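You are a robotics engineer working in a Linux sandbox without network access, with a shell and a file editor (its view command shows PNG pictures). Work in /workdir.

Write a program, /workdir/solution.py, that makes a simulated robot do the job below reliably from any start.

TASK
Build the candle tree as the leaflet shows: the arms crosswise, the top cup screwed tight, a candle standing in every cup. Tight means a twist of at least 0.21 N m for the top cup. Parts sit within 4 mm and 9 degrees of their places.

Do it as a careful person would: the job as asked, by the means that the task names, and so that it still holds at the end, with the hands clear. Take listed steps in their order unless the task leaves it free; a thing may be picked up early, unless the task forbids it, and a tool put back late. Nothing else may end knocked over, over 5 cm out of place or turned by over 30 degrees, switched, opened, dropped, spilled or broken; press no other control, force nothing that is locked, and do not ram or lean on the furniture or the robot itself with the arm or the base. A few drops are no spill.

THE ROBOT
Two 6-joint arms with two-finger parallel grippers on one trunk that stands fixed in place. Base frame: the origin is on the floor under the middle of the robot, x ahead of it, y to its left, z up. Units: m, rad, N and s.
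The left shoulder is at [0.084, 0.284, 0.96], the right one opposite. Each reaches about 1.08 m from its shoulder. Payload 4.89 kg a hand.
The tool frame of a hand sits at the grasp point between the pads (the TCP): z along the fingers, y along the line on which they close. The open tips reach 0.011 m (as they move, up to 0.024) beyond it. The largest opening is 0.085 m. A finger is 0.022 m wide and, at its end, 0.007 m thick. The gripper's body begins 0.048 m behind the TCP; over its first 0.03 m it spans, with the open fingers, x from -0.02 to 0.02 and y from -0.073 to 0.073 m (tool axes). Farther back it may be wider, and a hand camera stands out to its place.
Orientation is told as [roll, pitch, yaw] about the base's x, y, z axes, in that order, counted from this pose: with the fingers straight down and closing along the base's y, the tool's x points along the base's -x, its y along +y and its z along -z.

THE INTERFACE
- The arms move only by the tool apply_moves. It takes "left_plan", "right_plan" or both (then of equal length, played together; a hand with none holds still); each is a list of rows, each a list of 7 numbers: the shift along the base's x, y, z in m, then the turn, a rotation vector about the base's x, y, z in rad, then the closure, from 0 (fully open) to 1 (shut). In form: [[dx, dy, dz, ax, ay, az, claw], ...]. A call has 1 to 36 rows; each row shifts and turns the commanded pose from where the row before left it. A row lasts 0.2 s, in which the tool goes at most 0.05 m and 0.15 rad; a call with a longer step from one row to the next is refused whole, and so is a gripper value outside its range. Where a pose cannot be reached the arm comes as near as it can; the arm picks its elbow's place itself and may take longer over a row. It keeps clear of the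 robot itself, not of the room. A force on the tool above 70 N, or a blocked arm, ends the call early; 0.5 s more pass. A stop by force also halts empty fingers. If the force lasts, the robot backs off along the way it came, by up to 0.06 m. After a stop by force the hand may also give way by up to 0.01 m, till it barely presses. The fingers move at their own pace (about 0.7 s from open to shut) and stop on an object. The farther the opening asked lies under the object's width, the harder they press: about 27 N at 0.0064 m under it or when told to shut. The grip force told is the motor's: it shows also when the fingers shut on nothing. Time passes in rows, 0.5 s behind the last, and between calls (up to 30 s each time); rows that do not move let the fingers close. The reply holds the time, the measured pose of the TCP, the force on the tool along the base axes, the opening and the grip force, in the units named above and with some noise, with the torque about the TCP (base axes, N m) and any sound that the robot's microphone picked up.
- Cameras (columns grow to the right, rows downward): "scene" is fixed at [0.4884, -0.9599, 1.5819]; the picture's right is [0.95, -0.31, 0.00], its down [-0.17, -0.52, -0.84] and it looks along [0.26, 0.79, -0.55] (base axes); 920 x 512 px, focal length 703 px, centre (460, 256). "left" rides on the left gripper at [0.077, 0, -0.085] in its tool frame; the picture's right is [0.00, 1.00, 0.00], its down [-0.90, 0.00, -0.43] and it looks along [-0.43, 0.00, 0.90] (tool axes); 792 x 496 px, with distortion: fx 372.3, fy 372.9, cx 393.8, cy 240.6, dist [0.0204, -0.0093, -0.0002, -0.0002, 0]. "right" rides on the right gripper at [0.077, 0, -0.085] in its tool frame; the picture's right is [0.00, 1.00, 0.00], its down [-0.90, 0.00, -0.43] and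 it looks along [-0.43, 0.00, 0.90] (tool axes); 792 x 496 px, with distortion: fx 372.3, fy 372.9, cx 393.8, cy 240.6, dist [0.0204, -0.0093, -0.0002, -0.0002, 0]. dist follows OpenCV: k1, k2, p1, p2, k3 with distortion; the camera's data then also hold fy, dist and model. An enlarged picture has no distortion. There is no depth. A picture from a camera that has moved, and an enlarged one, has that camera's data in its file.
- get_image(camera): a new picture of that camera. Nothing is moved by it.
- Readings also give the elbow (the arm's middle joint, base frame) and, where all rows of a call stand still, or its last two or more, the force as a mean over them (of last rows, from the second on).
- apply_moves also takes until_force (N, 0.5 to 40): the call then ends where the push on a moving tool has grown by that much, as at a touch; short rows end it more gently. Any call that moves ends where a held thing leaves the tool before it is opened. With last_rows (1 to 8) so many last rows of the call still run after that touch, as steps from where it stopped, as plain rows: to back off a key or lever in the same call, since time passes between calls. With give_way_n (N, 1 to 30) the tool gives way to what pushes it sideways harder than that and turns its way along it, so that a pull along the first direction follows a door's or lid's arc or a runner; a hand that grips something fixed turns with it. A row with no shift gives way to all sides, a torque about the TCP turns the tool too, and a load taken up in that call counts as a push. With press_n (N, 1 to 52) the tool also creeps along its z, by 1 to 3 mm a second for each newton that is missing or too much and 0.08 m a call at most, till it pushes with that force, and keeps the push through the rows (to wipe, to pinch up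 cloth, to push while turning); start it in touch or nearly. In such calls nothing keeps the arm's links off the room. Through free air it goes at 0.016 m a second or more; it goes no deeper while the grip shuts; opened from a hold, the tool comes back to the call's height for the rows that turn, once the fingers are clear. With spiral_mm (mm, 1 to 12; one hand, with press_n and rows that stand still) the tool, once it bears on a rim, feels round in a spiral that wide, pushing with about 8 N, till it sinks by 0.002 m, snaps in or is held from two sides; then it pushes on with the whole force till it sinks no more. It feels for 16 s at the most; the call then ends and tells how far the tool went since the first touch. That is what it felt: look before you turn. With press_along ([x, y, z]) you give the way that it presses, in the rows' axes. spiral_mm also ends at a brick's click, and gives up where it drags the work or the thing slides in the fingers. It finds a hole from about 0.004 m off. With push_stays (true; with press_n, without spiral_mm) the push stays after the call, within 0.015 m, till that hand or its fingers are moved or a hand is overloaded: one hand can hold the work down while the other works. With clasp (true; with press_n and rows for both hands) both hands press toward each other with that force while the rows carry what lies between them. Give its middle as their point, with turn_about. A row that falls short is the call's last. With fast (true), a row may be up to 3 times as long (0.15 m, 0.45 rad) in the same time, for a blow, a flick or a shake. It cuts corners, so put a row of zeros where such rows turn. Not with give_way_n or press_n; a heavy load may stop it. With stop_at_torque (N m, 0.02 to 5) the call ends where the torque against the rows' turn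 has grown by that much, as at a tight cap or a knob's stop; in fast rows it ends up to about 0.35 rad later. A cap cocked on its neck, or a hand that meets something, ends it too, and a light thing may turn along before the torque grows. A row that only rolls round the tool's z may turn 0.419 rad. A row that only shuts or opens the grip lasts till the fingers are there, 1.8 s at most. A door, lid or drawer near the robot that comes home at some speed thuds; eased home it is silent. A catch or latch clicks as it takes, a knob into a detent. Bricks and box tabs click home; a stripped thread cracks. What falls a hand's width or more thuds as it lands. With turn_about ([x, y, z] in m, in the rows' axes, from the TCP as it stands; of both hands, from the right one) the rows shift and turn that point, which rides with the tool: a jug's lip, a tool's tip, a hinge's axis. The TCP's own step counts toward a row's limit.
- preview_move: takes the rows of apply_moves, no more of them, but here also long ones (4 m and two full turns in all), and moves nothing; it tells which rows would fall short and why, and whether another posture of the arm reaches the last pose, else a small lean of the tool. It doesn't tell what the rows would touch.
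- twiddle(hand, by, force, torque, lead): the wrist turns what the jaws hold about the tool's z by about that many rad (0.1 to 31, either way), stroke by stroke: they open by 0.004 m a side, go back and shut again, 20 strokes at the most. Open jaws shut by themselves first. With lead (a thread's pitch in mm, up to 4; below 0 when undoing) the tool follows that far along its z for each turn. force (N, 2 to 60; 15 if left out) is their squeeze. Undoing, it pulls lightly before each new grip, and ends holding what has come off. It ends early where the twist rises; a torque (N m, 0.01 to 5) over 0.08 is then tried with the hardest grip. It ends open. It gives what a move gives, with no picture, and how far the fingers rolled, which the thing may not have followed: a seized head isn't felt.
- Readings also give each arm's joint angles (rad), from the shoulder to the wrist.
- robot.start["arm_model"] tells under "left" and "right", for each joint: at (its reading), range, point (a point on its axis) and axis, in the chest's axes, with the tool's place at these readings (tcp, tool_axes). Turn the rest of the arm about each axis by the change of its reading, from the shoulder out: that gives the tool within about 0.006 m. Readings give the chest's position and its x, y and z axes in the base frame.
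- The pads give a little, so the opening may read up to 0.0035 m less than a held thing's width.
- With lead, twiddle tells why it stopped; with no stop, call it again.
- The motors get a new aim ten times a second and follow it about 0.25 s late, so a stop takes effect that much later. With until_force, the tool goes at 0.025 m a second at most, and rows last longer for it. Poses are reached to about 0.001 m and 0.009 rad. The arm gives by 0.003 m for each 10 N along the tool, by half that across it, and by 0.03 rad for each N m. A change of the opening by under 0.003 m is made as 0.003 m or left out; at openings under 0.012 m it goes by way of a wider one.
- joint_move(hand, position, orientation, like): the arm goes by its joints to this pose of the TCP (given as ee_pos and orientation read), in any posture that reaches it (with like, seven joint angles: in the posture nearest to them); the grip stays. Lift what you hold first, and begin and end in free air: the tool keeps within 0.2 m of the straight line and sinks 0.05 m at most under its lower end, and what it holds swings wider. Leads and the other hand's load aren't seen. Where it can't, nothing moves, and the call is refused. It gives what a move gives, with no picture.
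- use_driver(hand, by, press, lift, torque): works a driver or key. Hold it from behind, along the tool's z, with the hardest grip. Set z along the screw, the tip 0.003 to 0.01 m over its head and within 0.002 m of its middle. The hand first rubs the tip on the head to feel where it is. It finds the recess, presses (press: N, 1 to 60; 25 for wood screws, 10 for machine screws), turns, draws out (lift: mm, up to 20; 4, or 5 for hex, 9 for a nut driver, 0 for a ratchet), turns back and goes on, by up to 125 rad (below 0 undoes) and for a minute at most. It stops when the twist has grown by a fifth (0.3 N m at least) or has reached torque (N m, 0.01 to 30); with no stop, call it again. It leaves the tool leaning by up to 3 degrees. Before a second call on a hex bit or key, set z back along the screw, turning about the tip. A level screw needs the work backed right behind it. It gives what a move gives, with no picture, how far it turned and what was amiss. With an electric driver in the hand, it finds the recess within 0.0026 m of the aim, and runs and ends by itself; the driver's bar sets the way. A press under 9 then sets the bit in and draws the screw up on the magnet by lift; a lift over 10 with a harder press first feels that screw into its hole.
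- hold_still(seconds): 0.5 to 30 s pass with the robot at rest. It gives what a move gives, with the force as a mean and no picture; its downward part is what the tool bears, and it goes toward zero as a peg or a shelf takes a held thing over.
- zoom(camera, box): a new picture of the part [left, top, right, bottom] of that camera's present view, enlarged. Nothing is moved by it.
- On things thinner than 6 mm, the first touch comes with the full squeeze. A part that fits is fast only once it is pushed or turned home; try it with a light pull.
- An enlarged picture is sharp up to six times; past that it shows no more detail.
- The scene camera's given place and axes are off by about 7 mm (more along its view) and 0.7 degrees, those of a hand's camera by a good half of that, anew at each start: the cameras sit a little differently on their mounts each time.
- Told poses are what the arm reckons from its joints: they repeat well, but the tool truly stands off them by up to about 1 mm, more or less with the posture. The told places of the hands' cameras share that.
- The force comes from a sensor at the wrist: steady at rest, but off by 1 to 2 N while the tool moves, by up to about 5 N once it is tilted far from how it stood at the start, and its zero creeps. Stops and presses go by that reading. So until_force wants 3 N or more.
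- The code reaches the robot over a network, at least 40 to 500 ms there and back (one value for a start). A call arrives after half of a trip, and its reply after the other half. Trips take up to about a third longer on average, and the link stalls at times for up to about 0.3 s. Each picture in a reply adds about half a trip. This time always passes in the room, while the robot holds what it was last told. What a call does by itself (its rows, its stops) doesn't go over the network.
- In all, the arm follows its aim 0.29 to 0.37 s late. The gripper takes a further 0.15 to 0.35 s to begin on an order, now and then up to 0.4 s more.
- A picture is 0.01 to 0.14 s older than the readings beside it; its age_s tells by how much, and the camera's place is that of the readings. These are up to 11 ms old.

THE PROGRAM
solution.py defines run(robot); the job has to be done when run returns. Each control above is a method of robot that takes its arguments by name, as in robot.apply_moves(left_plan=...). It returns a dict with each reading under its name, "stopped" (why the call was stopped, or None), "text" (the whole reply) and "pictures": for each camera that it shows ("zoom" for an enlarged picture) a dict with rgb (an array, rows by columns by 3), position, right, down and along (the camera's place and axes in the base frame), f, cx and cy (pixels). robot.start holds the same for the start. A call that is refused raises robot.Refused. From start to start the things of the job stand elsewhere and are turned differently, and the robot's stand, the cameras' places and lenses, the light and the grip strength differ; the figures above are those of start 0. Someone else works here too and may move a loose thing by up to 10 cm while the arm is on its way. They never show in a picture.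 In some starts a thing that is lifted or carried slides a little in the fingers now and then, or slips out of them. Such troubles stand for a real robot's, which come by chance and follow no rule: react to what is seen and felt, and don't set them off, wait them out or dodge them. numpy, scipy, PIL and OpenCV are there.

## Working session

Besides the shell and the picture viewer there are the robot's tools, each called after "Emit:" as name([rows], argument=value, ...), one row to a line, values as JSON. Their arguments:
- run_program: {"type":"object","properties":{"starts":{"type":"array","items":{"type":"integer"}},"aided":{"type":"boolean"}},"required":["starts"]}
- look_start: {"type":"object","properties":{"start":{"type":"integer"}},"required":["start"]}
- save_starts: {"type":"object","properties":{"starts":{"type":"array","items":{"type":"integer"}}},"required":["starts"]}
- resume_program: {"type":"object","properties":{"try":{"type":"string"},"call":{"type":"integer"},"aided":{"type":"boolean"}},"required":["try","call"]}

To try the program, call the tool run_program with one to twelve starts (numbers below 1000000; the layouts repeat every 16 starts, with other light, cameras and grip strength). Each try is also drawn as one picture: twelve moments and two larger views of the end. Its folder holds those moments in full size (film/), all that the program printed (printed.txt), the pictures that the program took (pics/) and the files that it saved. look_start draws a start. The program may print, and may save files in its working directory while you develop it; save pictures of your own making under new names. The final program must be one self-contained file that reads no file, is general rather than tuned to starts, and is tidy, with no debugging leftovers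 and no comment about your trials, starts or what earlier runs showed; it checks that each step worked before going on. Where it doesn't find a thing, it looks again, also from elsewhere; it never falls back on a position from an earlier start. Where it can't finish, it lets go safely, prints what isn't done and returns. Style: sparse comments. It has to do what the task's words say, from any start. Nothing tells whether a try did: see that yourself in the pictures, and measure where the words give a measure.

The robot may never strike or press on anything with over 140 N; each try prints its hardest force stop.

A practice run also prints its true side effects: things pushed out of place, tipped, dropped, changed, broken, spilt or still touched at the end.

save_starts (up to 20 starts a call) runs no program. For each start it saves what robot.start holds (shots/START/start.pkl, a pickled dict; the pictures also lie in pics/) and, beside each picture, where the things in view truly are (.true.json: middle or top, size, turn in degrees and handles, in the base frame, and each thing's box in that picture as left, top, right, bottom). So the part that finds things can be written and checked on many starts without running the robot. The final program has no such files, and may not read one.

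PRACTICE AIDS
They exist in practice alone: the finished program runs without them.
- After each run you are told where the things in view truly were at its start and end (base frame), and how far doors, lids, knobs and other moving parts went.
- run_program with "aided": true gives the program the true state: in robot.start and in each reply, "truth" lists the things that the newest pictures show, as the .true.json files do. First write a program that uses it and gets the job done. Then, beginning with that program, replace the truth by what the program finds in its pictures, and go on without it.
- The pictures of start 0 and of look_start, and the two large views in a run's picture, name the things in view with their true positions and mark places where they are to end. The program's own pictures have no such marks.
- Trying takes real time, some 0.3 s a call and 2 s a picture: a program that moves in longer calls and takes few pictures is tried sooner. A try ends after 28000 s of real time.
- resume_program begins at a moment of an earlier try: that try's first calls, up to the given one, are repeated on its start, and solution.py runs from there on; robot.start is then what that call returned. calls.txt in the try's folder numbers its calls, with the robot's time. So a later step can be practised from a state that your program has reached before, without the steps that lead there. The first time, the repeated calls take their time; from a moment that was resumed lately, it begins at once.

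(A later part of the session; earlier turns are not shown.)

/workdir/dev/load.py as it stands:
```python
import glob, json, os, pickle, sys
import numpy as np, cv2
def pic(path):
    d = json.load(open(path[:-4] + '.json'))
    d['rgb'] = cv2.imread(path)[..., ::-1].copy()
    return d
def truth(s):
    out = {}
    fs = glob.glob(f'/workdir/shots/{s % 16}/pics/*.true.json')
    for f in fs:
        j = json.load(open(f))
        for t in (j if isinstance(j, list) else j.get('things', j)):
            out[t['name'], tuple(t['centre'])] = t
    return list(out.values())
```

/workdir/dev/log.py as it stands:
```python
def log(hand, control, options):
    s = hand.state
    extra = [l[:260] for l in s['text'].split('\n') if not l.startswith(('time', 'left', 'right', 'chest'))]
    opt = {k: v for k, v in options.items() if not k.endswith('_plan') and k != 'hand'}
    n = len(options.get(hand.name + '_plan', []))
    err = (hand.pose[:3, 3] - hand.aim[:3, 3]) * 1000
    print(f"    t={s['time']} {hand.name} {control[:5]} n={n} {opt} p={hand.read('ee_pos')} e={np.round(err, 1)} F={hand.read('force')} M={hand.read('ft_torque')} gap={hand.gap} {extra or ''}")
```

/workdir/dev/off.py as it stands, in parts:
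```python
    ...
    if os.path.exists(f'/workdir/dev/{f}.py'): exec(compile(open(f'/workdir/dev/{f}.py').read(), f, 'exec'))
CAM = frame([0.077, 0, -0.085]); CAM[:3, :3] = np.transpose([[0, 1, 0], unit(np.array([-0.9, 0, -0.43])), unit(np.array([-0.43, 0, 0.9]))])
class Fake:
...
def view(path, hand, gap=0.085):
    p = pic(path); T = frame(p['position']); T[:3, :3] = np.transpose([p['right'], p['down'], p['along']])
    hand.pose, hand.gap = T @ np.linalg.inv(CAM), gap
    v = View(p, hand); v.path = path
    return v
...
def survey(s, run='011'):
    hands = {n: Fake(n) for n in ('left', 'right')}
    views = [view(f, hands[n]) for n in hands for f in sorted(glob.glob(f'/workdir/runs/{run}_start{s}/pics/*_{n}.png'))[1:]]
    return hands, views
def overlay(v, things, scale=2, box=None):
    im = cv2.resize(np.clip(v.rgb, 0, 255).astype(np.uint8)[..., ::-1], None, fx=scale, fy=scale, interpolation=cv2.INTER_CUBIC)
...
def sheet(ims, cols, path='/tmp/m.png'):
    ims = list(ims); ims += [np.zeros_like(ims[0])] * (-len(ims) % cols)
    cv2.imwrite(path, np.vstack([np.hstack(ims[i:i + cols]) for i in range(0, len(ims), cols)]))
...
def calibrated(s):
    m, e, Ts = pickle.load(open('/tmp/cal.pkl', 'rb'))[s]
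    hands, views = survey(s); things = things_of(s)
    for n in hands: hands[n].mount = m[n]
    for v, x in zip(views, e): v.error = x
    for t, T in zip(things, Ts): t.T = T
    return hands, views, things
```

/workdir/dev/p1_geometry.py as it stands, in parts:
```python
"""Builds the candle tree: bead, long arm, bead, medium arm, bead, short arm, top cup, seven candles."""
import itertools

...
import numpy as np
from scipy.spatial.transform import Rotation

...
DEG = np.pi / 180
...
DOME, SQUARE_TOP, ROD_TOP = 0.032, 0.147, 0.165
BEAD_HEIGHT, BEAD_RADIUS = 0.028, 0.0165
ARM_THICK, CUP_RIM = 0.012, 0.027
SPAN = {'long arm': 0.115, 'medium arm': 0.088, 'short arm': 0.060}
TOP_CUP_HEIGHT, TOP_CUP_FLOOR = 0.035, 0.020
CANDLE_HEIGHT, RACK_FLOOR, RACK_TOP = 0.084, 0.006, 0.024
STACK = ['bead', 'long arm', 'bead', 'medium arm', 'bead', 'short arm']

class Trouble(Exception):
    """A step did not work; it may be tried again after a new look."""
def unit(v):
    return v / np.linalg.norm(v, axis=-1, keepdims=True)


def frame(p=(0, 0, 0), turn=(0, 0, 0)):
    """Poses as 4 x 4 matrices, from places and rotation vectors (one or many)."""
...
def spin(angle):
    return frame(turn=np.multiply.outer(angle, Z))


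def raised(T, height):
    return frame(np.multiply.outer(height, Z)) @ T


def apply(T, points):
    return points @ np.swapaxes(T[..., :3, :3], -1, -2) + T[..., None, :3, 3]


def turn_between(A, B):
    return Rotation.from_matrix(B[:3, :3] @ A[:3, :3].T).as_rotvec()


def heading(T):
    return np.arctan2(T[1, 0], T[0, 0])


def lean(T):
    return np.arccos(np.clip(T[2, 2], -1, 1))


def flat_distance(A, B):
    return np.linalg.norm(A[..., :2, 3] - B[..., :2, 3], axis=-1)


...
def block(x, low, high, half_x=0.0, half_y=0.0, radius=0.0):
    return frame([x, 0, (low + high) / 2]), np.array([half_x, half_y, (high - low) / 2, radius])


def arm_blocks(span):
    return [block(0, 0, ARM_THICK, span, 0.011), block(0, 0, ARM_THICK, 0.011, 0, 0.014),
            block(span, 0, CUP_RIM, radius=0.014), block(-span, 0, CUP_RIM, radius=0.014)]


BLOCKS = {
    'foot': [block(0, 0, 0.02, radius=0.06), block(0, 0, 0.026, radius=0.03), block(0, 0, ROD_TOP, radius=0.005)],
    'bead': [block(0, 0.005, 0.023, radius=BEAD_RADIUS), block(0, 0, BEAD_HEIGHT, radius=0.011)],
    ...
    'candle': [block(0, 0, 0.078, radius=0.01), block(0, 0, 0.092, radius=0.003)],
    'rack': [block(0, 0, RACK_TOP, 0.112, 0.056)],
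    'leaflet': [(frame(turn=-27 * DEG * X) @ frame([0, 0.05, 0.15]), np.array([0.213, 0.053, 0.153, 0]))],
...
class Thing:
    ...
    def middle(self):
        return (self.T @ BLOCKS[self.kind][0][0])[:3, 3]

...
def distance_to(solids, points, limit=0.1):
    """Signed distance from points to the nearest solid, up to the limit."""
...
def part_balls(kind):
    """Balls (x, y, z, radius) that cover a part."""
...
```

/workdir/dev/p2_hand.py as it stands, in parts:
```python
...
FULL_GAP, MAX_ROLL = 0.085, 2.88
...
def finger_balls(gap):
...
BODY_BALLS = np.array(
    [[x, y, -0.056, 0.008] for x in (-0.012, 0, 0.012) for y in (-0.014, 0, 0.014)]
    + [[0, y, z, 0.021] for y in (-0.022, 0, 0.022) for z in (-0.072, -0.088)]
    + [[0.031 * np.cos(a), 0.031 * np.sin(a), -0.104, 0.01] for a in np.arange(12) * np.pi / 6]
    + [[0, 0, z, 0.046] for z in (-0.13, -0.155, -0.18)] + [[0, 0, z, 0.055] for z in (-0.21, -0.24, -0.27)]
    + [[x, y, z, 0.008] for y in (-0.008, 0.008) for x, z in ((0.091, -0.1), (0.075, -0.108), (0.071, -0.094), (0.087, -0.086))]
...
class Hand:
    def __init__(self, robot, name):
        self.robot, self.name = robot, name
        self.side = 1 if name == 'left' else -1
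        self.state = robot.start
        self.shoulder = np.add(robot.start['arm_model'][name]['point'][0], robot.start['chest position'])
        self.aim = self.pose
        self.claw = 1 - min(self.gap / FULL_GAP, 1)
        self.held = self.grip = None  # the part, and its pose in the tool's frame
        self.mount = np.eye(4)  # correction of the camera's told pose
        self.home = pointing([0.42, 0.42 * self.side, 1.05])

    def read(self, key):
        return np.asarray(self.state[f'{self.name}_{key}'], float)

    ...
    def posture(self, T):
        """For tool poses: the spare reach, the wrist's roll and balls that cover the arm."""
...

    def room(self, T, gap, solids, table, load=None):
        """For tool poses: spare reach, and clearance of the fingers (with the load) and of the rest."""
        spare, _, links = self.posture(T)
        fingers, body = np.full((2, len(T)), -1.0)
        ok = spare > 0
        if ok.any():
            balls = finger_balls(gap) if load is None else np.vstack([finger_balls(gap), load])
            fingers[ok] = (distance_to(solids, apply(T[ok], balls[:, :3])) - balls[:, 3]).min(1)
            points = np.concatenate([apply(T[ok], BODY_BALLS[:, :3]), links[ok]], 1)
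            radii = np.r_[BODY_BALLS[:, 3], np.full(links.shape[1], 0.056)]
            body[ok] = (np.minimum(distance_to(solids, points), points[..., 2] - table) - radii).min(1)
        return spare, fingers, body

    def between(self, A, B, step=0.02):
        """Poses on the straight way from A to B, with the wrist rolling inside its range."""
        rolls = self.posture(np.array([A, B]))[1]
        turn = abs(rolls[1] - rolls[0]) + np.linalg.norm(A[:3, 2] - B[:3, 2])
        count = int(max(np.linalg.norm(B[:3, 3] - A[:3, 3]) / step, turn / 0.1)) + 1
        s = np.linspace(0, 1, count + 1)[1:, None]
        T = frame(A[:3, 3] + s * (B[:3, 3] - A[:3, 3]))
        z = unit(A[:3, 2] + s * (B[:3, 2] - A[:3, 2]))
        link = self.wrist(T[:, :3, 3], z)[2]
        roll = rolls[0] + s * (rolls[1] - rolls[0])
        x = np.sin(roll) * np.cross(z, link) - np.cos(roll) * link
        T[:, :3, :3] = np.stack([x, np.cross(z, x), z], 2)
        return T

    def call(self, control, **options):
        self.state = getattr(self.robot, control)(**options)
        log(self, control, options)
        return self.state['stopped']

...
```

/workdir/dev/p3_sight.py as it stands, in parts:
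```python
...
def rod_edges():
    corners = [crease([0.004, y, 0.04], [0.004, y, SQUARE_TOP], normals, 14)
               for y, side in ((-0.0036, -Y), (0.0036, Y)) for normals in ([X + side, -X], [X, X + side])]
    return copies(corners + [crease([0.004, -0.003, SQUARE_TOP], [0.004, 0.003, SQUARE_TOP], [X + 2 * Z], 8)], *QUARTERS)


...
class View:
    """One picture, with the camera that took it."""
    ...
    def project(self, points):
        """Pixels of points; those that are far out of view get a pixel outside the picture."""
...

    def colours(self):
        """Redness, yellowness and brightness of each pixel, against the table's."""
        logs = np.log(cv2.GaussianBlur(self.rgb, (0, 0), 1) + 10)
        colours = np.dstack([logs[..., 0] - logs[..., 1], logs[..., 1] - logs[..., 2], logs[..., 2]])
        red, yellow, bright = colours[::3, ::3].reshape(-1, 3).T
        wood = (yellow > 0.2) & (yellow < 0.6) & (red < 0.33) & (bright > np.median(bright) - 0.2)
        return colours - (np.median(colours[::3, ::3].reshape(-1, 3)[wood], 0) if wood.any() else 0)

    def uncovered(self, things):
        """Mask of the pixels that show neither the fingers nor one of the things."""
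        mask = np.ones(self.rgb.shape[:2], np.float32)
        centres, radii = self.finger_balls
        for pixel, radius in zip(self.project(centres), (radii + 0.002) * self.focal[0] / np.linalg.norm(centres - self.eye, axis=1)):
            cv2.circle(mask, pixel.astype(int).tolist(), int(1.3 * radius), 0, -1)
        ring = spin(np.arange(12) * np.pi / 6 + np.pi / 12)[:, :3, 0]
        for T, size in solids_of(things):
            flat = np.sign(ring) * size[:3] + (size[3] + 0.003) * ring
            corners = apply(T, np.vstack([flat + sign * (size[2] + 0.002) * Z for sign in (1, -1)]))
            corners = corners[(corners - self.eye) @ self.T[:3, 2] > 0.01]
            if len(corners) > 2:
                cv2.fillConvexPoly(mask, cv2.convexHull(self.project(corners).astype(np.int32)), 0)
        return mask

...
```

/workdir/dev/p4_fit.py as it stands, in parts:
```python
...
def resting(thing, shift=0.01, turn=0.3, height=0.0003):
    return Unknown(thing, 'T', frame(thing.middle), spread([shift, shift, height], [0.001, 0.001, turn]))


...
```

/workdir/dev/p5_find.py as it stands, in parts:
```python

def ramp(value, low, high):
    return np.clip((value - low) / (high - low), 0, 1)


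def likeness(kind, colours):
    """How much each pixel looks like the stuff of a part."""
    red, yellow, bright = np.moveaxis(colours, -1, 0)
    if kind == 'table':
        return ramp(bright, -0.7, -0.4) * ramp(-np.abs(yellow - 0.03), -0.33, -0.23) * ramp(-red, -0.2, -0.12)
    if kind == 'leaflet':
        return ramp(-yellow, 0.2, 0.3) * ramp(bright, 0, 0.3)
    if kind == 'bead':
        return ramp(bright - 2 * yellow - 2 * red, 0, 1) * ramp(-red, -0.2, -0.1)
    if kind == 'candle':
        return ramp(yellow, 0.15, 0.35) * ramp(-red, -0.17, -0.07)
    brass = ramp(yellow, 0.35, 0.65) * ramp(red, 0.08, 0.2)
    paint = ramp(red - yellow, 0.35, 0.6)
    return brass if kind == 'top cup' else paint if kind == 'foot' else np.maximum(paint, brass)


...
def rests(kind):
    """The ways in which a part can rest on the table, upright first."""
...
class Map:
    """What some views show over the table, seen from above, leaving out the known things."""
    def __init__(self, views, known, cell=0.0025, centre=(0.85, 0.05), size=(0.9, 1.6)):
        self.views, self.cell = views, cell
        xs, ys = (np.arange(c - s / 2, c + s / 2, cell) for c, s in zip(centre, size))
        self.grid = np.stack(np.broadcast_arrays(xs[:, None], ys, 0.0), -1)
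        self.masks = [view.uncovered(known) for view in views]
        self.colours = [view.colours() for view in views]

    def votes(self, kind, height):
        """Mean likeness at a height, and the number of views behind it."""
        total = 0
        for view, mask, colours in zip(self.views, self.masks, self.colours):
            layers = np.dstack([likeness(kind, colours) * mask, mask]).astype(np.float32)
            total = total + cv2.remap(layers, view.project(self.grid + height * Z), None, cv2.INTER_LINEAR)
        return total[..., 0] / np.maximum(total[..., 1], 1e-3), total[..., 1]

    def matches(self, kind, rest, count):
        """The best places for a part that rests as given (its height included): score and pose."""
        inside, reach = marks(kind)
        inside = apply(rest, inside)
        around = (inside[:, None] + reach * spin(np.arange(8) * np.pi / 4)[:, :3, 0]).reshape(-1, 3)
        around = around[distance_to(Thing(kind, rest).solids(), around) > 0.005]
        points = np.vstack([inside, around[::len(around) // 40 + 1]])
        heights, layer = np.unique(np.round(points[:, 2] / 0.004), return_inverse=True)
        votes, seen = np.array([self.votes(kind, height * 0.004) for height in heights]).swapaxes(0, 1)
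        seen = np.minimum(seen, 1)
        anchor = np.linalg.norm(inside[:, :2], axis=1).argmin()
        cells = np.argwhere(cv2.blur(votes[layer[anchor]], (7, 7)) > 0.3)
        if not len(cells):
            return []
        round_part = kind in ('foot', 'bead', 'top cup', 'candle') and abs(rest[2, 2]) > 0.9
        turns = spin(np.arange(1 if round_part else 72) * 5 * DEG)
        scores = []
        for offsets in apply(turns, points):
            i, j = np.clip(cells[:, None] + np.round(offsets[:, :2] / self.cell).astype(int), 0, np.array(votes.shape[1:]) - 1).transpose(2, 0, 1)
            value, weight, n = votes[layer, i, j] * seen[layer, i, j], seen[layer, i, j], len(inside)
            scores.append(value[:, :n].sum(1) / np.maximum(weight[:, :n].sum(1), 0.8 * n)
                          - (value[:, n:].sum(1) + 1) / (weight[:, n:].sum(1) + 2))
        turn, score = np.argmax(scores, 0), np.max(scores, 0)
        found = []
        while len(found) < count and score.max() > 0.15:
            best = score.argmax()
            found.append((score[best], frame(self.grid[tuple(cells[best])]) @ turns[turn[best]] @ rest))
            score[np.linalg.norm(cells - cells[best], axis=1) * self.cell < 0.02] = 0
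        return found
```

```bash
cd /workdir && cp -r dev dev_old && python3 - <<'E'
s = open('dev/p1_geometry.py').read()
s = s.replace("STACK = ['bead', 'long arm', 'bead', 'medium arm', 'bead', 'short arm']",
"""STACK = ['bead', 'long arm', 'bead', 'medium arm', 'bead', 'short arm', 'top cup']
HEIGHT = {'bead': BEAD_HEIGHT, 'top cup': TOP_CUP_HEIGHT, 'candle': CANDLE_HEIGHT, **dict.fromkeys(SPAN, ARM_THICK)}
TIGHT = 0.28  # N m, with a margin over the 0.21 asked for""")
s = s.replace("block(0, 0, ARM_THICK, span, 0.011), block(0, 0, ARM_THICK, 0.011, 0, 0.014),\n            block(span, 0, CUP_RIM, radius=0.014), block(-span, 0, CUP_RIM, radius=0.014)",
              "block(0, 0, ARM_THICK, span, 0.01), block(0, 0, ARM_THICK, 0.013, 0, 0.014),\n            block(span, 0, CUP_RIM, radius=0.0145), block(-span, 0, CUP_RIM, radius=0.0145)")
s = s.replace("block(0, 0, 0.026, radius=0.03), block(0, 0, ROD_TOP, radius=0.005)]", "block(0, 0, 0.027, radius=0.028), block(0, 0, ROD_TOP, radius=0.005)]")
s = s.replace("0.112, 0.056)", "0.115, 0.058)")
open('dev/p1_geometry.py', 'w').write(s)

s = open('dev/p2_hand.py').read()
a = s.index('    def room(')
b = s.index('    def between(')
s = s[:a] + '''    def room(self, T, balls, solids, table):
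        """For tool poses: the clearance of some balls (fingers, load) and that of the rest of the arm."""
        links = self.posture(T)[2]
        fingers = (distance_to(solids, apply(T, balls[:, :3])) - balls[:, 3]).min(1)
        points = np.concatenate([apply(T, BODY_BALLS[:, :3]), links], 1)
        radii = np.r_[BODY_BALLS[:, 3], np.full(links.shape[1], 0.056)]
        return fingers, (np.minimum(distance_to(solids, points), points[..., 2] - table) - radii).min(1)

''' + s[b:s.index('    def call(')] + '''    def route(self, goal, solids, table):
        """A short clear way to the goal, by two via poses."""
        balls = finger_balls(self.gap)
        if self.held:
            load = part_balls(self.held.kind)
            balls = np.vstack([balls, np.c_[apply(self.grip, load[:, :3]), load[:, 3]]])
        solids = solids + [(frame((table - 0.5) * Z), np.array([3, 3, 0.515, 0]))]
        ends = np.array([self.aim, goal])
        slack = np.minimum(*self.room(ends, balls, solids, table)) - 0.002
        least = min(self.posture(ends)[0].min() - 0.002, 0)

        def clear(A, B):
            T = self.between(A, B, 0.015)
            needed = (slack + 0.2 * np.linalg.norm(T[:, None, :3, 3] - ends[:, :3, 3], axis=2)).min(1)
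            return (self.posture(T)[0] > least).all() and \\
                (np.minimum(*self.room(T, balls, solids, table)) >= np.minimum(needed, 0.018)).all()

        shifts = np.array([[back, aside, up] for back in (0, -0.06, -0.14, -0.25) for aside in (0, -0.12, 0.12, -0.24, 0.24)
                           for up in (0, 0.03, 0.06, 0.1, 0.14, 0.19, 0.25)])
        outs, ins = (frame(shifts @ spin(np.arctan2(*(T[1::-1, 3] - self.shoulder[1::-1])))[:3, :3].T) @ T for T in ends)
        legs = np.linalg.norm(shifts, axis=1)
        length = 1.2 * (legs[:, None] + legs) + np.linalg.norm(outs[:, None, :3, 3] - ins[:, :3, 3], axis=2)
        leaves = functools.cache(lambda i: clear(self.aim, outs[i]))
        arrives = functools.cache(lambda j: clear(ins[j], goal))
        tried = 0
        for i, j in zip(*np.unravel_index(np.argsort(length, axis=None), length.shape)):
            if leaves(i) and arrives(j):
                if clear(outs[i], ins[j]):
                    return [outs[i], ins[j], goal]
                tried += 1
                if tried > 1500:
                    break
        raise Trouble(f'no clear way for the {self.name} hand')

    def call(self, control, **options):
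        self.state = getattr(self.robot, control)(**options)
        return self.state['stopped']

    def follow(self, poses, **options):
        """Moves through the poses; returns why it stopped early, if it did."""
        rows = []
        for T in poses:
            shift, turn = T[:3, 3] - self.aim[:3, 3], turn_between(self.aim, T)
            count = int(max(np.linalg.norm(shift) / 0.045, np.linalg.norm(turn) / 0.14)) + 1
            rows += [[*(shift / count).tolist(), *(turn / count).tolist(), float(self.claw)]] * count
            self.aim = T
        for first in range(0, len(rows), 36):
            stopped = self.call('apply_moves', **{f'{self.name}_plan': rows[first:first + 36]}, **options)
            if stopped:
                self.aim = self.pose
                return stopped
        return None

    def slide(self, goal, step=0.02, **options):
        return self.follow([*self.between(self.aim, goal, step), goal], **options)

    def travel(self, goal, solids, table):
        poses = [self.aim]
        for via in self.route(goal, solids, table):
            if not np.allclose(via, poses[-1]):
                poses += [*self.between(poses[-1], via, 0.025 if self.held else 0.04), via]
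        stopped = self.follow(poses[1:])
        if stopped:
            raise Trouble(stopped)
        self.aim = self.pose

    def settle(self, goal, tolerance=0.0004):
        """Brings the measured pose to the goal, in free air."""
        for _ in range(4):
            self.aim = self.pose
            if np.linalg.norm(goal[:3, 3] - self.aim[:3, 3]) < tolerance and np.linalg.norm(turn_between(self.aim, goal)) < 0.006:
                break
            stopped = self.slide(goal, 0.01)
            if stopped:
                raise Trouble(stopped)
        self.aim = self.pose

    def open(self, gap):
        self.claw = 1 - gap / FULL_GAP
        return self.follow([self.aim])

    def see(self, around=None):
        """A picture from this hand's camera; enlarged around a point, if one is given."""
        if around is None:
            self.call('get_image', camera=self.name)
            return View(self.state['pictures'][self.name], self)
        corner = np.clip(self.last_view.project(around) - [99, 62], 0, np.array(self.last_view.rgb.shape[1::-1]) - [198, 124])
        self.call('zoom', camera=self.name, box=np.r_[corner, corner + [198, 124]].astype(int).tolist())
        return View(self.state['pictures']['zoom'], self)
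'''
s = s.replace('''    def see(self, around=None):
        """A picture from this hand's camera; enlarged around a point, if one is given."""
        if around is None:
            self.call('get_image', camera=self.name)
            return View(self.state['pictures'][self.name], self)
        corner = np.clip(self.last_view.project(around) - [99, 62], 0, np.array(self.last_view.rgb.shape[1::-1]) - [198, 124])
        self.call('zoom', camera=self.name, box=np.r_[corner, corner + [198, 124]].astype(int).tolist())
        return View(self.state['pictures']['zoom'], self)
''', '''    def see(self):
        self.call('get_image', camera=self.name)
        return View(self.state['pictures'][self.name], self)

    def zoom(self, view, point):
        """The surroundings of a point in the present view, three times enlarged."""
        whole = np.array(view.rgb.shape[1::-1])
        corner = np.clip(view.project(point) - whole / 6, 0, whole - whole // 3).astype(int)
        self.call('zoom', camera=self.name, box=[*corner.tolist(), *(corner + whole // 3).tolist()])
        return View(self.state['pictures']['zoom'], self)
''')
s = s.replace("        self.home = pointing", "        self.wood = None  # the table's colour in its pictures\n        self.home = pointing")
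open('dev/p2_hand.py', 'w').write(s)
s = open('dev/p1_geometry.py').read()
s = s.replace("import itertools", "import functools\nimport itertools")
open('dev/p1_geometry.py', 'w').write(s)

s = open('dev/p3_sight.py').read()
a, b = s.index('    def colours('), s.index('    def uncovered(')
s = s[:a] + '''    @functools.cached_property
    def tints(self):
        """Redness, yellowness and brightness of each pixel."""
        logs = np.log(cv2.GaussianBlur(self.rgb, (0, 0), 1) + 10)
        return np.dstack([logs[..., 0] - logs[..., 1], logs[..., 1] - logs[..., 2], logs[..., 2]])

    @functools.cached_property
    def colours(self):
        """The same, against the table's colour in this picture."""
        samples = self.tints[::3, ::3].reshape(-1, 3)
        wood = samples[(np.abs(samples - self.hand.wood) < [0.12, 0.2, 0.5]).all(1)]
        return self.tints - (np.median(wood, 0) if len(wood) > 500 else self.hand.wood)

''' + s[b:]
s = s.replace("((-0.0036, -Y), (0.0036, Y))", "((-0.0033, -Y), (0.0033, Y))")
s += '''

def rod_turn(views, foot, low=0.06):
    """The turn of the square rod, from where its long edges show in enlarged views."""
    across, turns = np.arange(-140, 141) * 0.00005, np.arange(90) * DEG
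    corners = apply(spin(turns[:, None] + np.arange(4) * np.pi / 2), np.array([[0.004, -0.0033, 0], [0.004, 0.0033, 0]])).reshape(90, 8, 3)
    score = np.zeros(90)
    for view in views:
        to_eye = (view.eye - foot.T[:3, 3]) * [1, 1, 0]
        side = np.cross(Z, unit(to_eye))
        pixels = view.project(foot.T[:3, 3] + across[:, None] * side + np.linspace(low, 0.137, 64)[:, None, None] * Z)
        strip = cv2.remap(view.rgb, pixels, None, cv2.INTER_CUBIC, borderMode=cv2.BORDER_REPLICATE).reshape(4, 16, -1, 3).mean(1)
        steps = np.sqrt(np.linalg.norm(np.gradient(cv2.GaussianBlur(strip, (7, 1), 1.5), axis=1), axis=2)).mean(0)
        for i, near in enumerate(corners @ unit(to_eye)):
            at = corners[i] @ side / (1 - near / np.linalg.norm(to_eye))
            ends = [at.argmin(), at.argmax()]
            shown = at[near >= np.interp(at, at[ends], near[ends]) - 1e-9]
            pattern = np.exp(-0.5 * ((across[12:-12, None] - shown) / 0.00012) ** 2).max(1)
            score[i] += np.correlate(steps - np.median(steps), unit(pattern)).max()
    return turns[score.argmax()]
'''
open('dev/p3_sight.py', 'w').write(s)

s = open('dev/p5_find.py').read()
s = s.replace("        self.colours = [view.colours() for view in views]\n", "")
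s = s.replace("for view, mask, colours in zip(self.views, self.masks, self.colours):", "for view, mask in zip(self.views, self.masks):").replace("likeness(kind, colours) * mask", "likeness(kind, view.colours) * mask")
s = s.replace("def matches(self, kind, rest, count):", "def matches(self, kind, rest, count, table=None):")
s = s.replace("""        if not len(cells):
            return []
""", """        if table and len(cells):
            cells = cells[table.margin(self.grid[tuple(cells.T)]) > 0]
        if not len(cells):
            return []
""")
s += '''

class Table:
    def __init__(self, views, known, height):
        self.height = height
        plan = Map(views, known, 0.005)
        votes, seen = plan.votes('table', height)
        wood = ((votes > 0.5) & (seen > 0.5)).astype(np.uint8)
        wood = cv2.morphologyEx(cv2.morphologyEx(wood, cv2.MORPH_CLOSE, np.ones((3, 3))), cv2.MORPH_OPEN, np.ones((9, 9)))
        labels = cv2.connectedComponents(wood)[1]
        top = plan.grid[labels == np.bincount(labels[labels > 0]).argmax()]
        self.sides = ConvexHull(top[:, :2]).equations

    def margin(self, points):
        """How far points lie inside the table's edge."""
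        return -(points[..., :2] @ self.sides[:, :2].T + self.sides[:, 2]).max(-1)


def find(kind, views, known, table, count=1, poses=None, **area):
    """The best-fitting things of a kind that the views show besides the known ones."""
    plan = Map(views, known, 0.008 if kind == 'leaflet' else 0.0025, **area)
    found = []
    for rest in poses or rests(kind):
        for _, T in plan.matches(kind, raised(rest, table.height), count + 6, table):
            thing = Thing(kind, T)
            found.append((fit(views, [resting(thing)], 0.012 if kind == 'leaflet' else 0.004, known)[0], thing))
    things = []
    for support, thing in sorted(found, key=lambda pair: -pair[0]):
        if support > SEEN and all(np.linalg.norm(thing.middle - other.middle) > 0.018 for other in things):
            things.append(thing)
    note('find', kind, [(round(q, 2), t.middle.round(3), round(lean(t.T) / DEG)) for q, t in sorted(found, key=lambda pair: -pair[0])[max(count - 2, 0):count + 1]])  #dev
    return things[:count]
'''
s = s.replace("\n\ndef ramp(", "\n\nSEEN = 0.48  # share of an outline that must lie on edges\n\n\ndef ramp(", 1)
open('dev/p5_find.py', 'w').write(s)
s = open('dev/p1_geometry.py').read()
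s = s.replace("from scipy.spatial.transform", "from scipy.spatial import ConvexHull\nfrom scipy.spatial.transform")
open('dev/p1_geometry.py', 'w').write(s)
s = open('dev/off.py').read()
s = s.replace("CAM = frame(", "def note(*a): print(*a)\nCAMX = frame(").replace("; CAM[:3, :3]", "; CAMX[:3, :3]").replace("inv(CAM)", "inv(CAMX)")
s = s.replace("    return hands, views\ndef overlay", "    for h in hands.values(): h.wood = np.median(np.concatenate([v.tints[v.uncovered([]) > 0][::20] for v in [v for v in views if v.hand is h][:3]]), 0)\n    return hands, views\ndef overlay")
open('dev/off.py', 'w').write(s)
E
cat > /tmp/t3.py <<'E'
exec(open('/workdir/dev/off.py').read())
ims = []
def note(*a): line.append(a[1][:4] + ' ' + ' '.join(f'{q:.2f}' for q, _, _ in a[2]))
for s in map(int, sys.argv[1:]):
    hands, views, things = calibrated(s); t0 = time.time(); line = []
    known = [t for t in things if t.kind == 'foot']
    table = Table(views, known, 0.74)
    bad = []
    for kind, n in (('leaflet', 1), ('long arm', 1), ('medium arm', 1), ('short arm', 1), ('candle', 7), ('top cup', 1), ('bead', 3)):
        f = find(kind, views, known, table, n, [frame([0, 0, 0.006 * (kind == 'candle')])])
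        if len(f) < n or any(min([flat_distance(t.T, o.T) for o in things if o.kind == kind] or [0]) > 0.001 for t in f): bad.append(kind)
        known += f
        if kind == 'candle':
            (x, y), size, a = cv2.minAreaRect(np.float32([t.T[:2, 3] for t in f])); known.append(Thing('rack', frame([x, y, 0.74], (a + 90 * (size[0] < size[1])) * DEG * Z)))
    print(s, *line, 'BAD' * bool(bad), bad, round(time.time() - t0), known[1].T[:2, 3], round(heading(known[1].T) / DEG))
    m = Map(views, [], 0.005); v, c = m.votes('table', 0.74); im = np.dstack([v * 255] * 3).astype(np.uint8); im[np.abs(table.margin(m.grid)) < 0.003] = (0, 0, 255); ims.append(im)
sheet(ims, 3, f'/tmp/m{sys.argv[1]}.png')
E
python3 /tmp/t3.py 0 1 2 3 4 5 > /tmp/a.txt & python3 /tmp/t3.py 6 7 8 9 10 11 > /tmp/b.txt; wait; cat /tmp/a.txt /tmp/b.txt; python3 -c "
import cv2,numpy as np; cv2.imwrite('/tmp/m.png',np.hstack([cv2.imread('/tmp/m0.png'),cv2.imread('/tmp/m6.png')]))"
```

```text
0 leaf 0.66 0.66 long 0.76 0.46 medi 0.70 0.41 shor 0.71 0.31 cand 0.57 0.55 0.40 top  0.70 0.27 bead 0.69 0.65 0.26  [] 12 [1.075 0.025] -90
1 leaf 0.65 0.65 long 0.79 0.39 medi 0.78 0.63 shor 0.74 0.39 cand 0.57 0.56 0.38 top  0.77 0.31 bead 0.74 0.32 0.30 BAD ['bead'] 11 [1.009 0.199] -101
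2 leaf 0.69 0.69 long 0.78 0.41 medi 0.79 0.34 shor 0.76 0.34 cand 0.61 0.59 0.42 top  0.71 0.36 bead 0.75 0.71 0.34  [] 11 [1.039 0.082] -101
3 leaf 0.60 0.60 long 0.76 0.45 medi 0.75 0.40 shor 0.75 0.37 cand 0.56 0.54 0.44 top  0.70 0.38 bead 0.72 0.71 0.29 BAD ['bead'] 10 [1.077 0.051] -91
4 leaf 0.67 0.53 long 0.78 0.52 medi 0.78 0.44 shor 0.75 0.45 cand 0.61 0.54 0.41 top  0.74 0.58 bead 0.75 0.67 0.34  [] 12 [ 1.    -0.046] -83
5 leaf 0.69 0.50 long 0.76 0.49 medi 0.77 0.41 shor 0.74 0.35 cand 0.57 0.55 0.40 top  0.70 0.36 bead 0.70 0.68 0.19  [] 14 [1.083 0.246] -98
6 leaf 0.68 0.68 long 0.80 0.51 medi 0.77 0.37 shor 0.79 0.37 cand 0.59 0.59 0.54 top  0.74 0.41 bead 0.77 0.45 0.27 BAD ['bead'] 12 [ 1.072 -0.005] -91
7 leaf 0.65 0.65 long 0.79 0.49 medi 0.78 0.43 shor 0.75 0.31 cand 0.59 0.57 0.40 top  0.75 0.33 bead 0.75 0.70 0.33  [] 12 [1.104 0.155] -96
8 leaf 0.68 0.67 long 0.80 0.41 medi 0.75 0.42 shor 0.74 0.42 cand 0.61 0.61 0.37 top  0.79 0.30 bead 0.74 0.69 0.23  [] 10 [1.02 0.08] -95
9 leaf 0.72 0.72 long 0.79 0.49 medi 0.80 0.44 shor 0.78 0.40 cand 0.63 0.58 0.38 top  0.76 0.34 bead 0.73 0.72 0.36  [] 13 [1.07  0.228] -92
10 leaf 0.71 0.71 long 0.79 0.59 medi 0.81 0.48 shor 0.77 0.34 cand 0.60 0.59 0.55 top  0.76 0.33 bead 0.78 0.77 0.43  [] 10 [1.006 0.035] -87
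11 leaf 0.65 0.52 long 0.80 0.50 medi 0.80 0.44 shor 0.75 0.36 cand 0.61 0.60 0.59 top  0.75 0.31 bead 0.43 0.32 0.27 BAD ['bead'] 11 [1.03 0.04] -97
```

View /tmp/m.png

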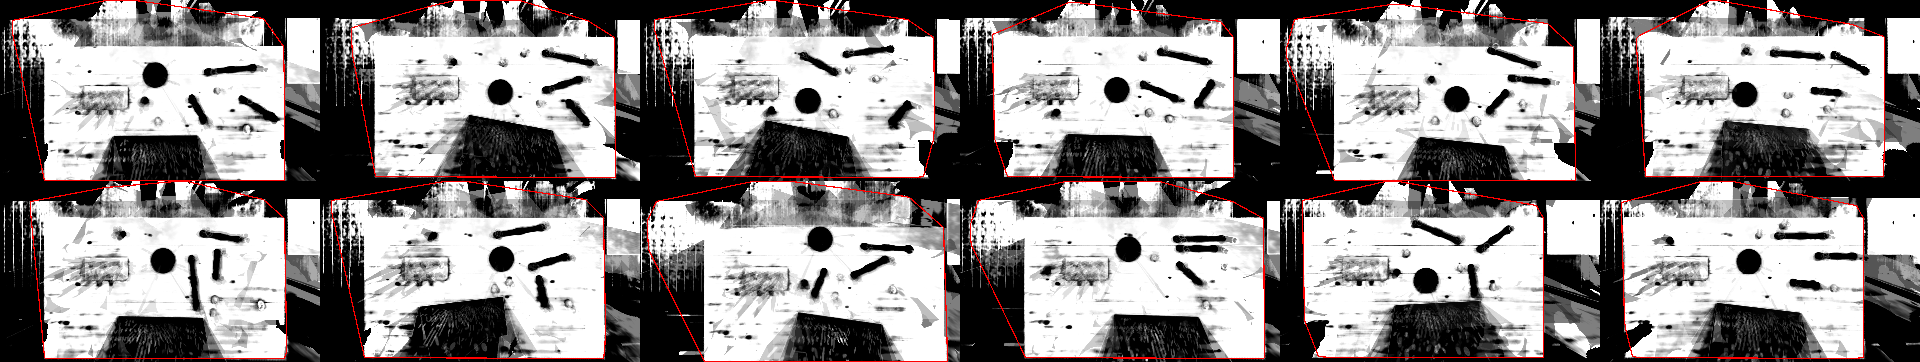

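```bash
cd /workdir && python3 - <<'E'
s = open('dev/p5_find.py').read()
a, b = s.index('class Table'), s.index('def find(')
s = s[:a] + '''class Table:
    """The top's height, and its edges: the sharpest drops in brightness on the ways out from the foot."""

    def __init__(self, views, foot):
        self.height = foot.T[2, 3]
        plan = Map(views, [foot], 0.005)
        bright, seen = plan.votes('table', self.height)
        bright[seen < 0.5] = np.nan
        self.low, self.high = np.zeros((2, 2))
        for axis in (0, 1):
            places = plan.grid[..., axis].mean(1 - axis)
            band = np.abs(plan.grid[..., 1 - axis].mean(axis) - [foot.T[1, 3], foot.T[0, 3]][axis]) < [0.4, 0.1][axis]
            lines = np.moveaxis(bright, axis, 0)[:, band]
            rise = np.median(np.nan_to_num(lines[4:] - lines[:-4]), 1)
            before = places[2:-2] < foot.T[axis, 3]
            self.low[axis] = places[2:-2][before][rise[before].argmax()]
            self.high[axis] = places[2:-2][~before][rise[~before].argmin()]
        self.high[0] = places_far = plan.grid[-1, 0, 0]

    def margin(self, points):
        """How far points lie inside the table's edge."""
        return np.minimum(points[..., :2] - self.low, self.high - points[..., :2]).min(-1)


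''' + s[b:]
s = s.replace("places_far = ", "")
s = s.replace("        return ramp(bright, -0.7, -0.4) * ramp(-np.abs(yellow - 0.03), -0.33, -0.23) * ramp(-red, -0.2, -0.12)", "        return ramp(bright, -1.5, 0)")
open('dev/p5_find.py', 'w').write(s)
s = open('dev/p1_geometry.py').read()
s = s.replace("from scipy.spatial import ConvexHull\n", "")
open('dev/p1_geometry.py', 'w').write(s)
E
cat > /tmp/t8.py <<'E'
exec(open('/workdir/dev/off.py').read())
ims = []
for s in range(12):
    hands, views, things = calibrated(s)
    table = Table(views, [t for t in things if t.kind == 'foot'][0]); print(s, table.low, table.high)
    if s in (1, 3, 6, 11):
        m = Map(views, [t for t in things if t.kind != 'bead']); v, c = m.votes('bead', 0.754); im = np.dstack([v * 255] * 3).astype(np.uint8); im[np.abs(table.margin(m.grid)) < 0.002] = (0, 0, 255)
        for t in things:
            if t.kind == 'bead': cv2.circle(im, ((t.T[1::-1, 3] - m.grid[0, 0, 1::-1]) / m.cell).round().astype(int).tolist(), 14, (0, 255, 0))
        ims.append(cv2.resize(im, None, fx=1.5, fy=1.5))
sheet(ims, 2)
E
python3 /tmp/t8.py
```

```text
0 [ 0.635 -0.535] [1.3  0.67]
1 [ 0.585 -0.475] [1.3   0.715]
2 [ 0.585 -0.48 ] [1.3  0.72]
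3 [ 0.585 -0.53 ] [1.3  0.31]
4 [ 0.585 -0.525] [1.3   0.665]
5 [ 0.625 -0.71 ] [1.3   0.765]
6 [ 0.585 -0.585] [1.3  0.62]
7 [ 0.635 -0.485] [1.3  0.72]
8 [ 0.58 -0.53] [1.3   0.675]
9 [ 0.585 -0.435] [1.3  0.77]
10 [ 0.585 -0.635] [1.3   0.575]
11 [ 0.585 -0.63 ] [1.3   0.565]
```

View /tmp/m.png

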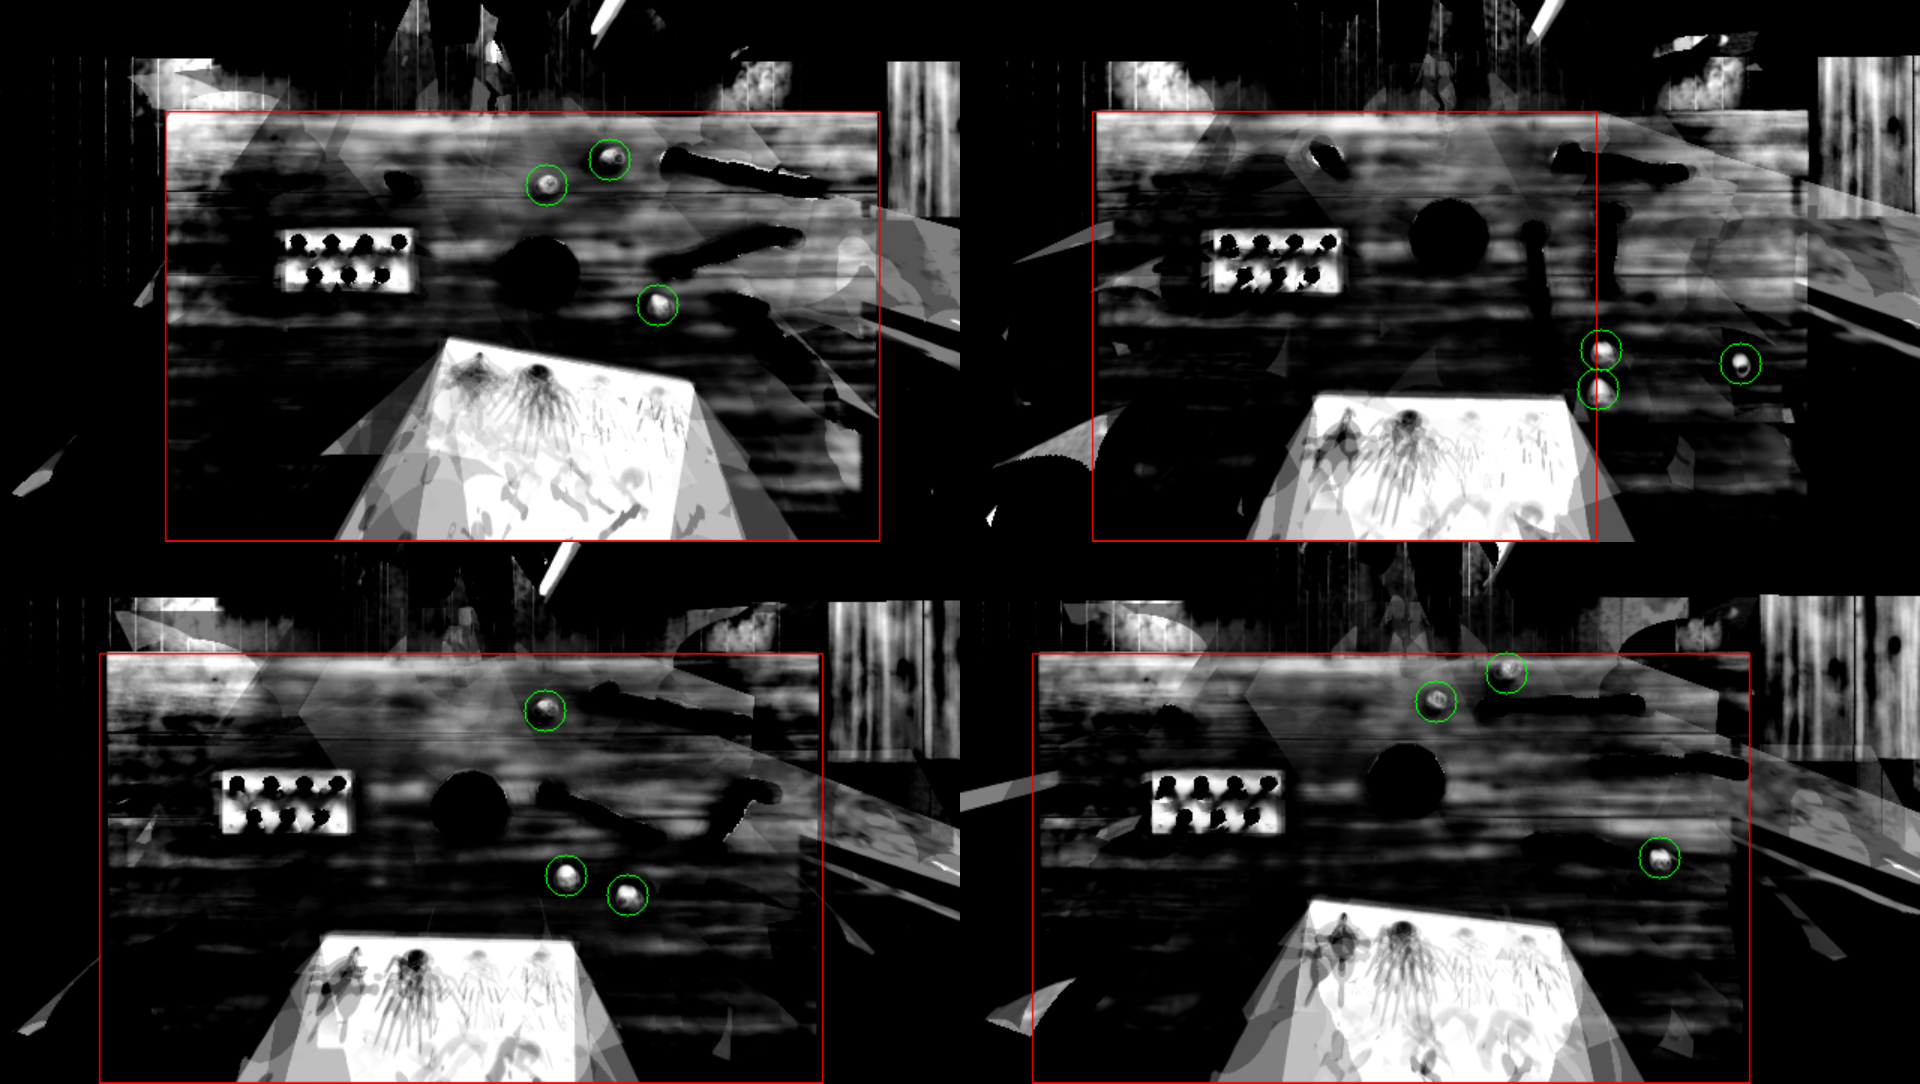

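```bash
cd /workdir && cat > /tmp/t9.py <<'E'
exec(open('/workdir/dev/off.py').read())
def bead_scores(views, known, height, grid):
    total, count = np.zeros((2,) + grid.shape[:2], np.float32)
    centres = (grid + height * Z).astype(np.float32)
    for view in views:
        red, yellow, bright = np.moveaxis(view.colours, -1, 0)
        layers = np.dstack([bright - 2 * yellow - 2 * red, view.uncovered(known)]).astype(np.float32)
        ray = unit(centres - view.eye); u = unit(np.cross(ray, view.T[:3, 0])); w = np.cross(ray, u)
        c = view.project(centres); du = view.project(centres + 0.01 * u) - c; dw = view.project(centres + 0.01 * w) - c
        steps, seen = [], []
        for a in np.arange(12) * np.pi / 6:
            d = np.float32(np.cos(a)) * du + np.float32(np.sin(a)) * dw
            i, o = (cv2.remap(layers, c + k * d, None, cv2.INTER_LINEAR) for k in (np.float32(1.3), np.float32(2.0)))
            s = i[..., 1] * o[..., 1]
            total += s * np.clip((i[..., 0] - o[..., 0]) / 0.4, -1, 1); count += s
    return total / (count + 6)
ims = []
for s in range(12):
    hands, views, things = calibrated(s); t0 = time.time()
    known = [t for t in things if t.kind != 'bead']
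    m = Map(views, known, 0.003)
    sc = bead_scores(views, known, 0.754, m.grid); line = []
    if s in (1, 3, 6, 11): ims.append(cv2.resize(np.dstack([np.clip(sc, 0, 1) * 255] * 3).astype(np.uint8), None, fx=1.8, fy=1.8))
    for k in range(12):
        i = np.unravel_index(sc.argmax(), sc.shape); p = m.grid[i]
        d = min(np.linalg.norm(p[:2] - t.T[:2, 3]) for t in things if t.kind == 'bead')
        line.append(f'{sc[i]:.2f}' + (f'({d * 1000:.0f})' if d < 0.01 else '')); sc[np.linalg.norm(m.grid - p, axis=2) < 0.025] = 0
    print(s, *line, round(time.time() - t0, 1))
sheet(ims, 2)
E
python3 /tmp/t9.py
```

```text
0 0.87(3) 0.87(4) 0.85 0.79 0.75 0.73 0.67 0.66 0.66(3) 0.63 0.62 0.61 1.5
1 0.81(3) 0.81(3) 0.79 0.76 0.72 0.68 0.65 0.62(4) 0.61 0.61 0.59 0.58 1.4
2 0.92(3) 0.79 0.77(3) 0.75 0.70 0.67 0.67 0.63 0.62 0.60 0.60 0.60 1.6
3 0.80(2) 0.80(3) 0.77 0.76(5) 0.73 0.73 0.63 0.61 0.61 0.61 0.61 0.59 1.6
4 0.91(1) 0.90(2) 0.84(5) 0.80 0.77 0.76 0.68 0.63 0.62 0.60 0.60 0.59 1.6
5 0.91(5) 0.81 0.79 0.76(2) 0.76 0.76(2) 0.69 0.64 0.64 0.61 0.61 0.60 1.6
6 0.92(3) 0.84(4) 0.78 0.74 0.72(4) 0.69 0.64 0.63 0.61 0.61 0.60 0.59 1.5
7 0.91(4) 0.85(3) 0.82 0.80 0.76 0.74 0.72(5) 0.70 0.64 0.64 0.63 0.63 1.5
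8 0.88(2) 0.83(3) 0.76 0.74(3) 0.73 0.73 0.66 0.65 0.63 0.63 0.62 0.62 1.7
9 0.89(5) 0.80(3) 0.76 0.75 0.73 0.64 0.62 0.61 0.61 0.60 0.59 0.58 1.6
10 0.90(3) 0.82(2) 0.75 0.74(2) 0.73 0.70 0.67 0.63 0.61 0.59 0.58 0.58 1.7
11 0.84 0.78 0.77(4) 0.73 0.65 0.61(3) 0.60 0.60 0.59 0.58 0.58 0.58 1.5
```

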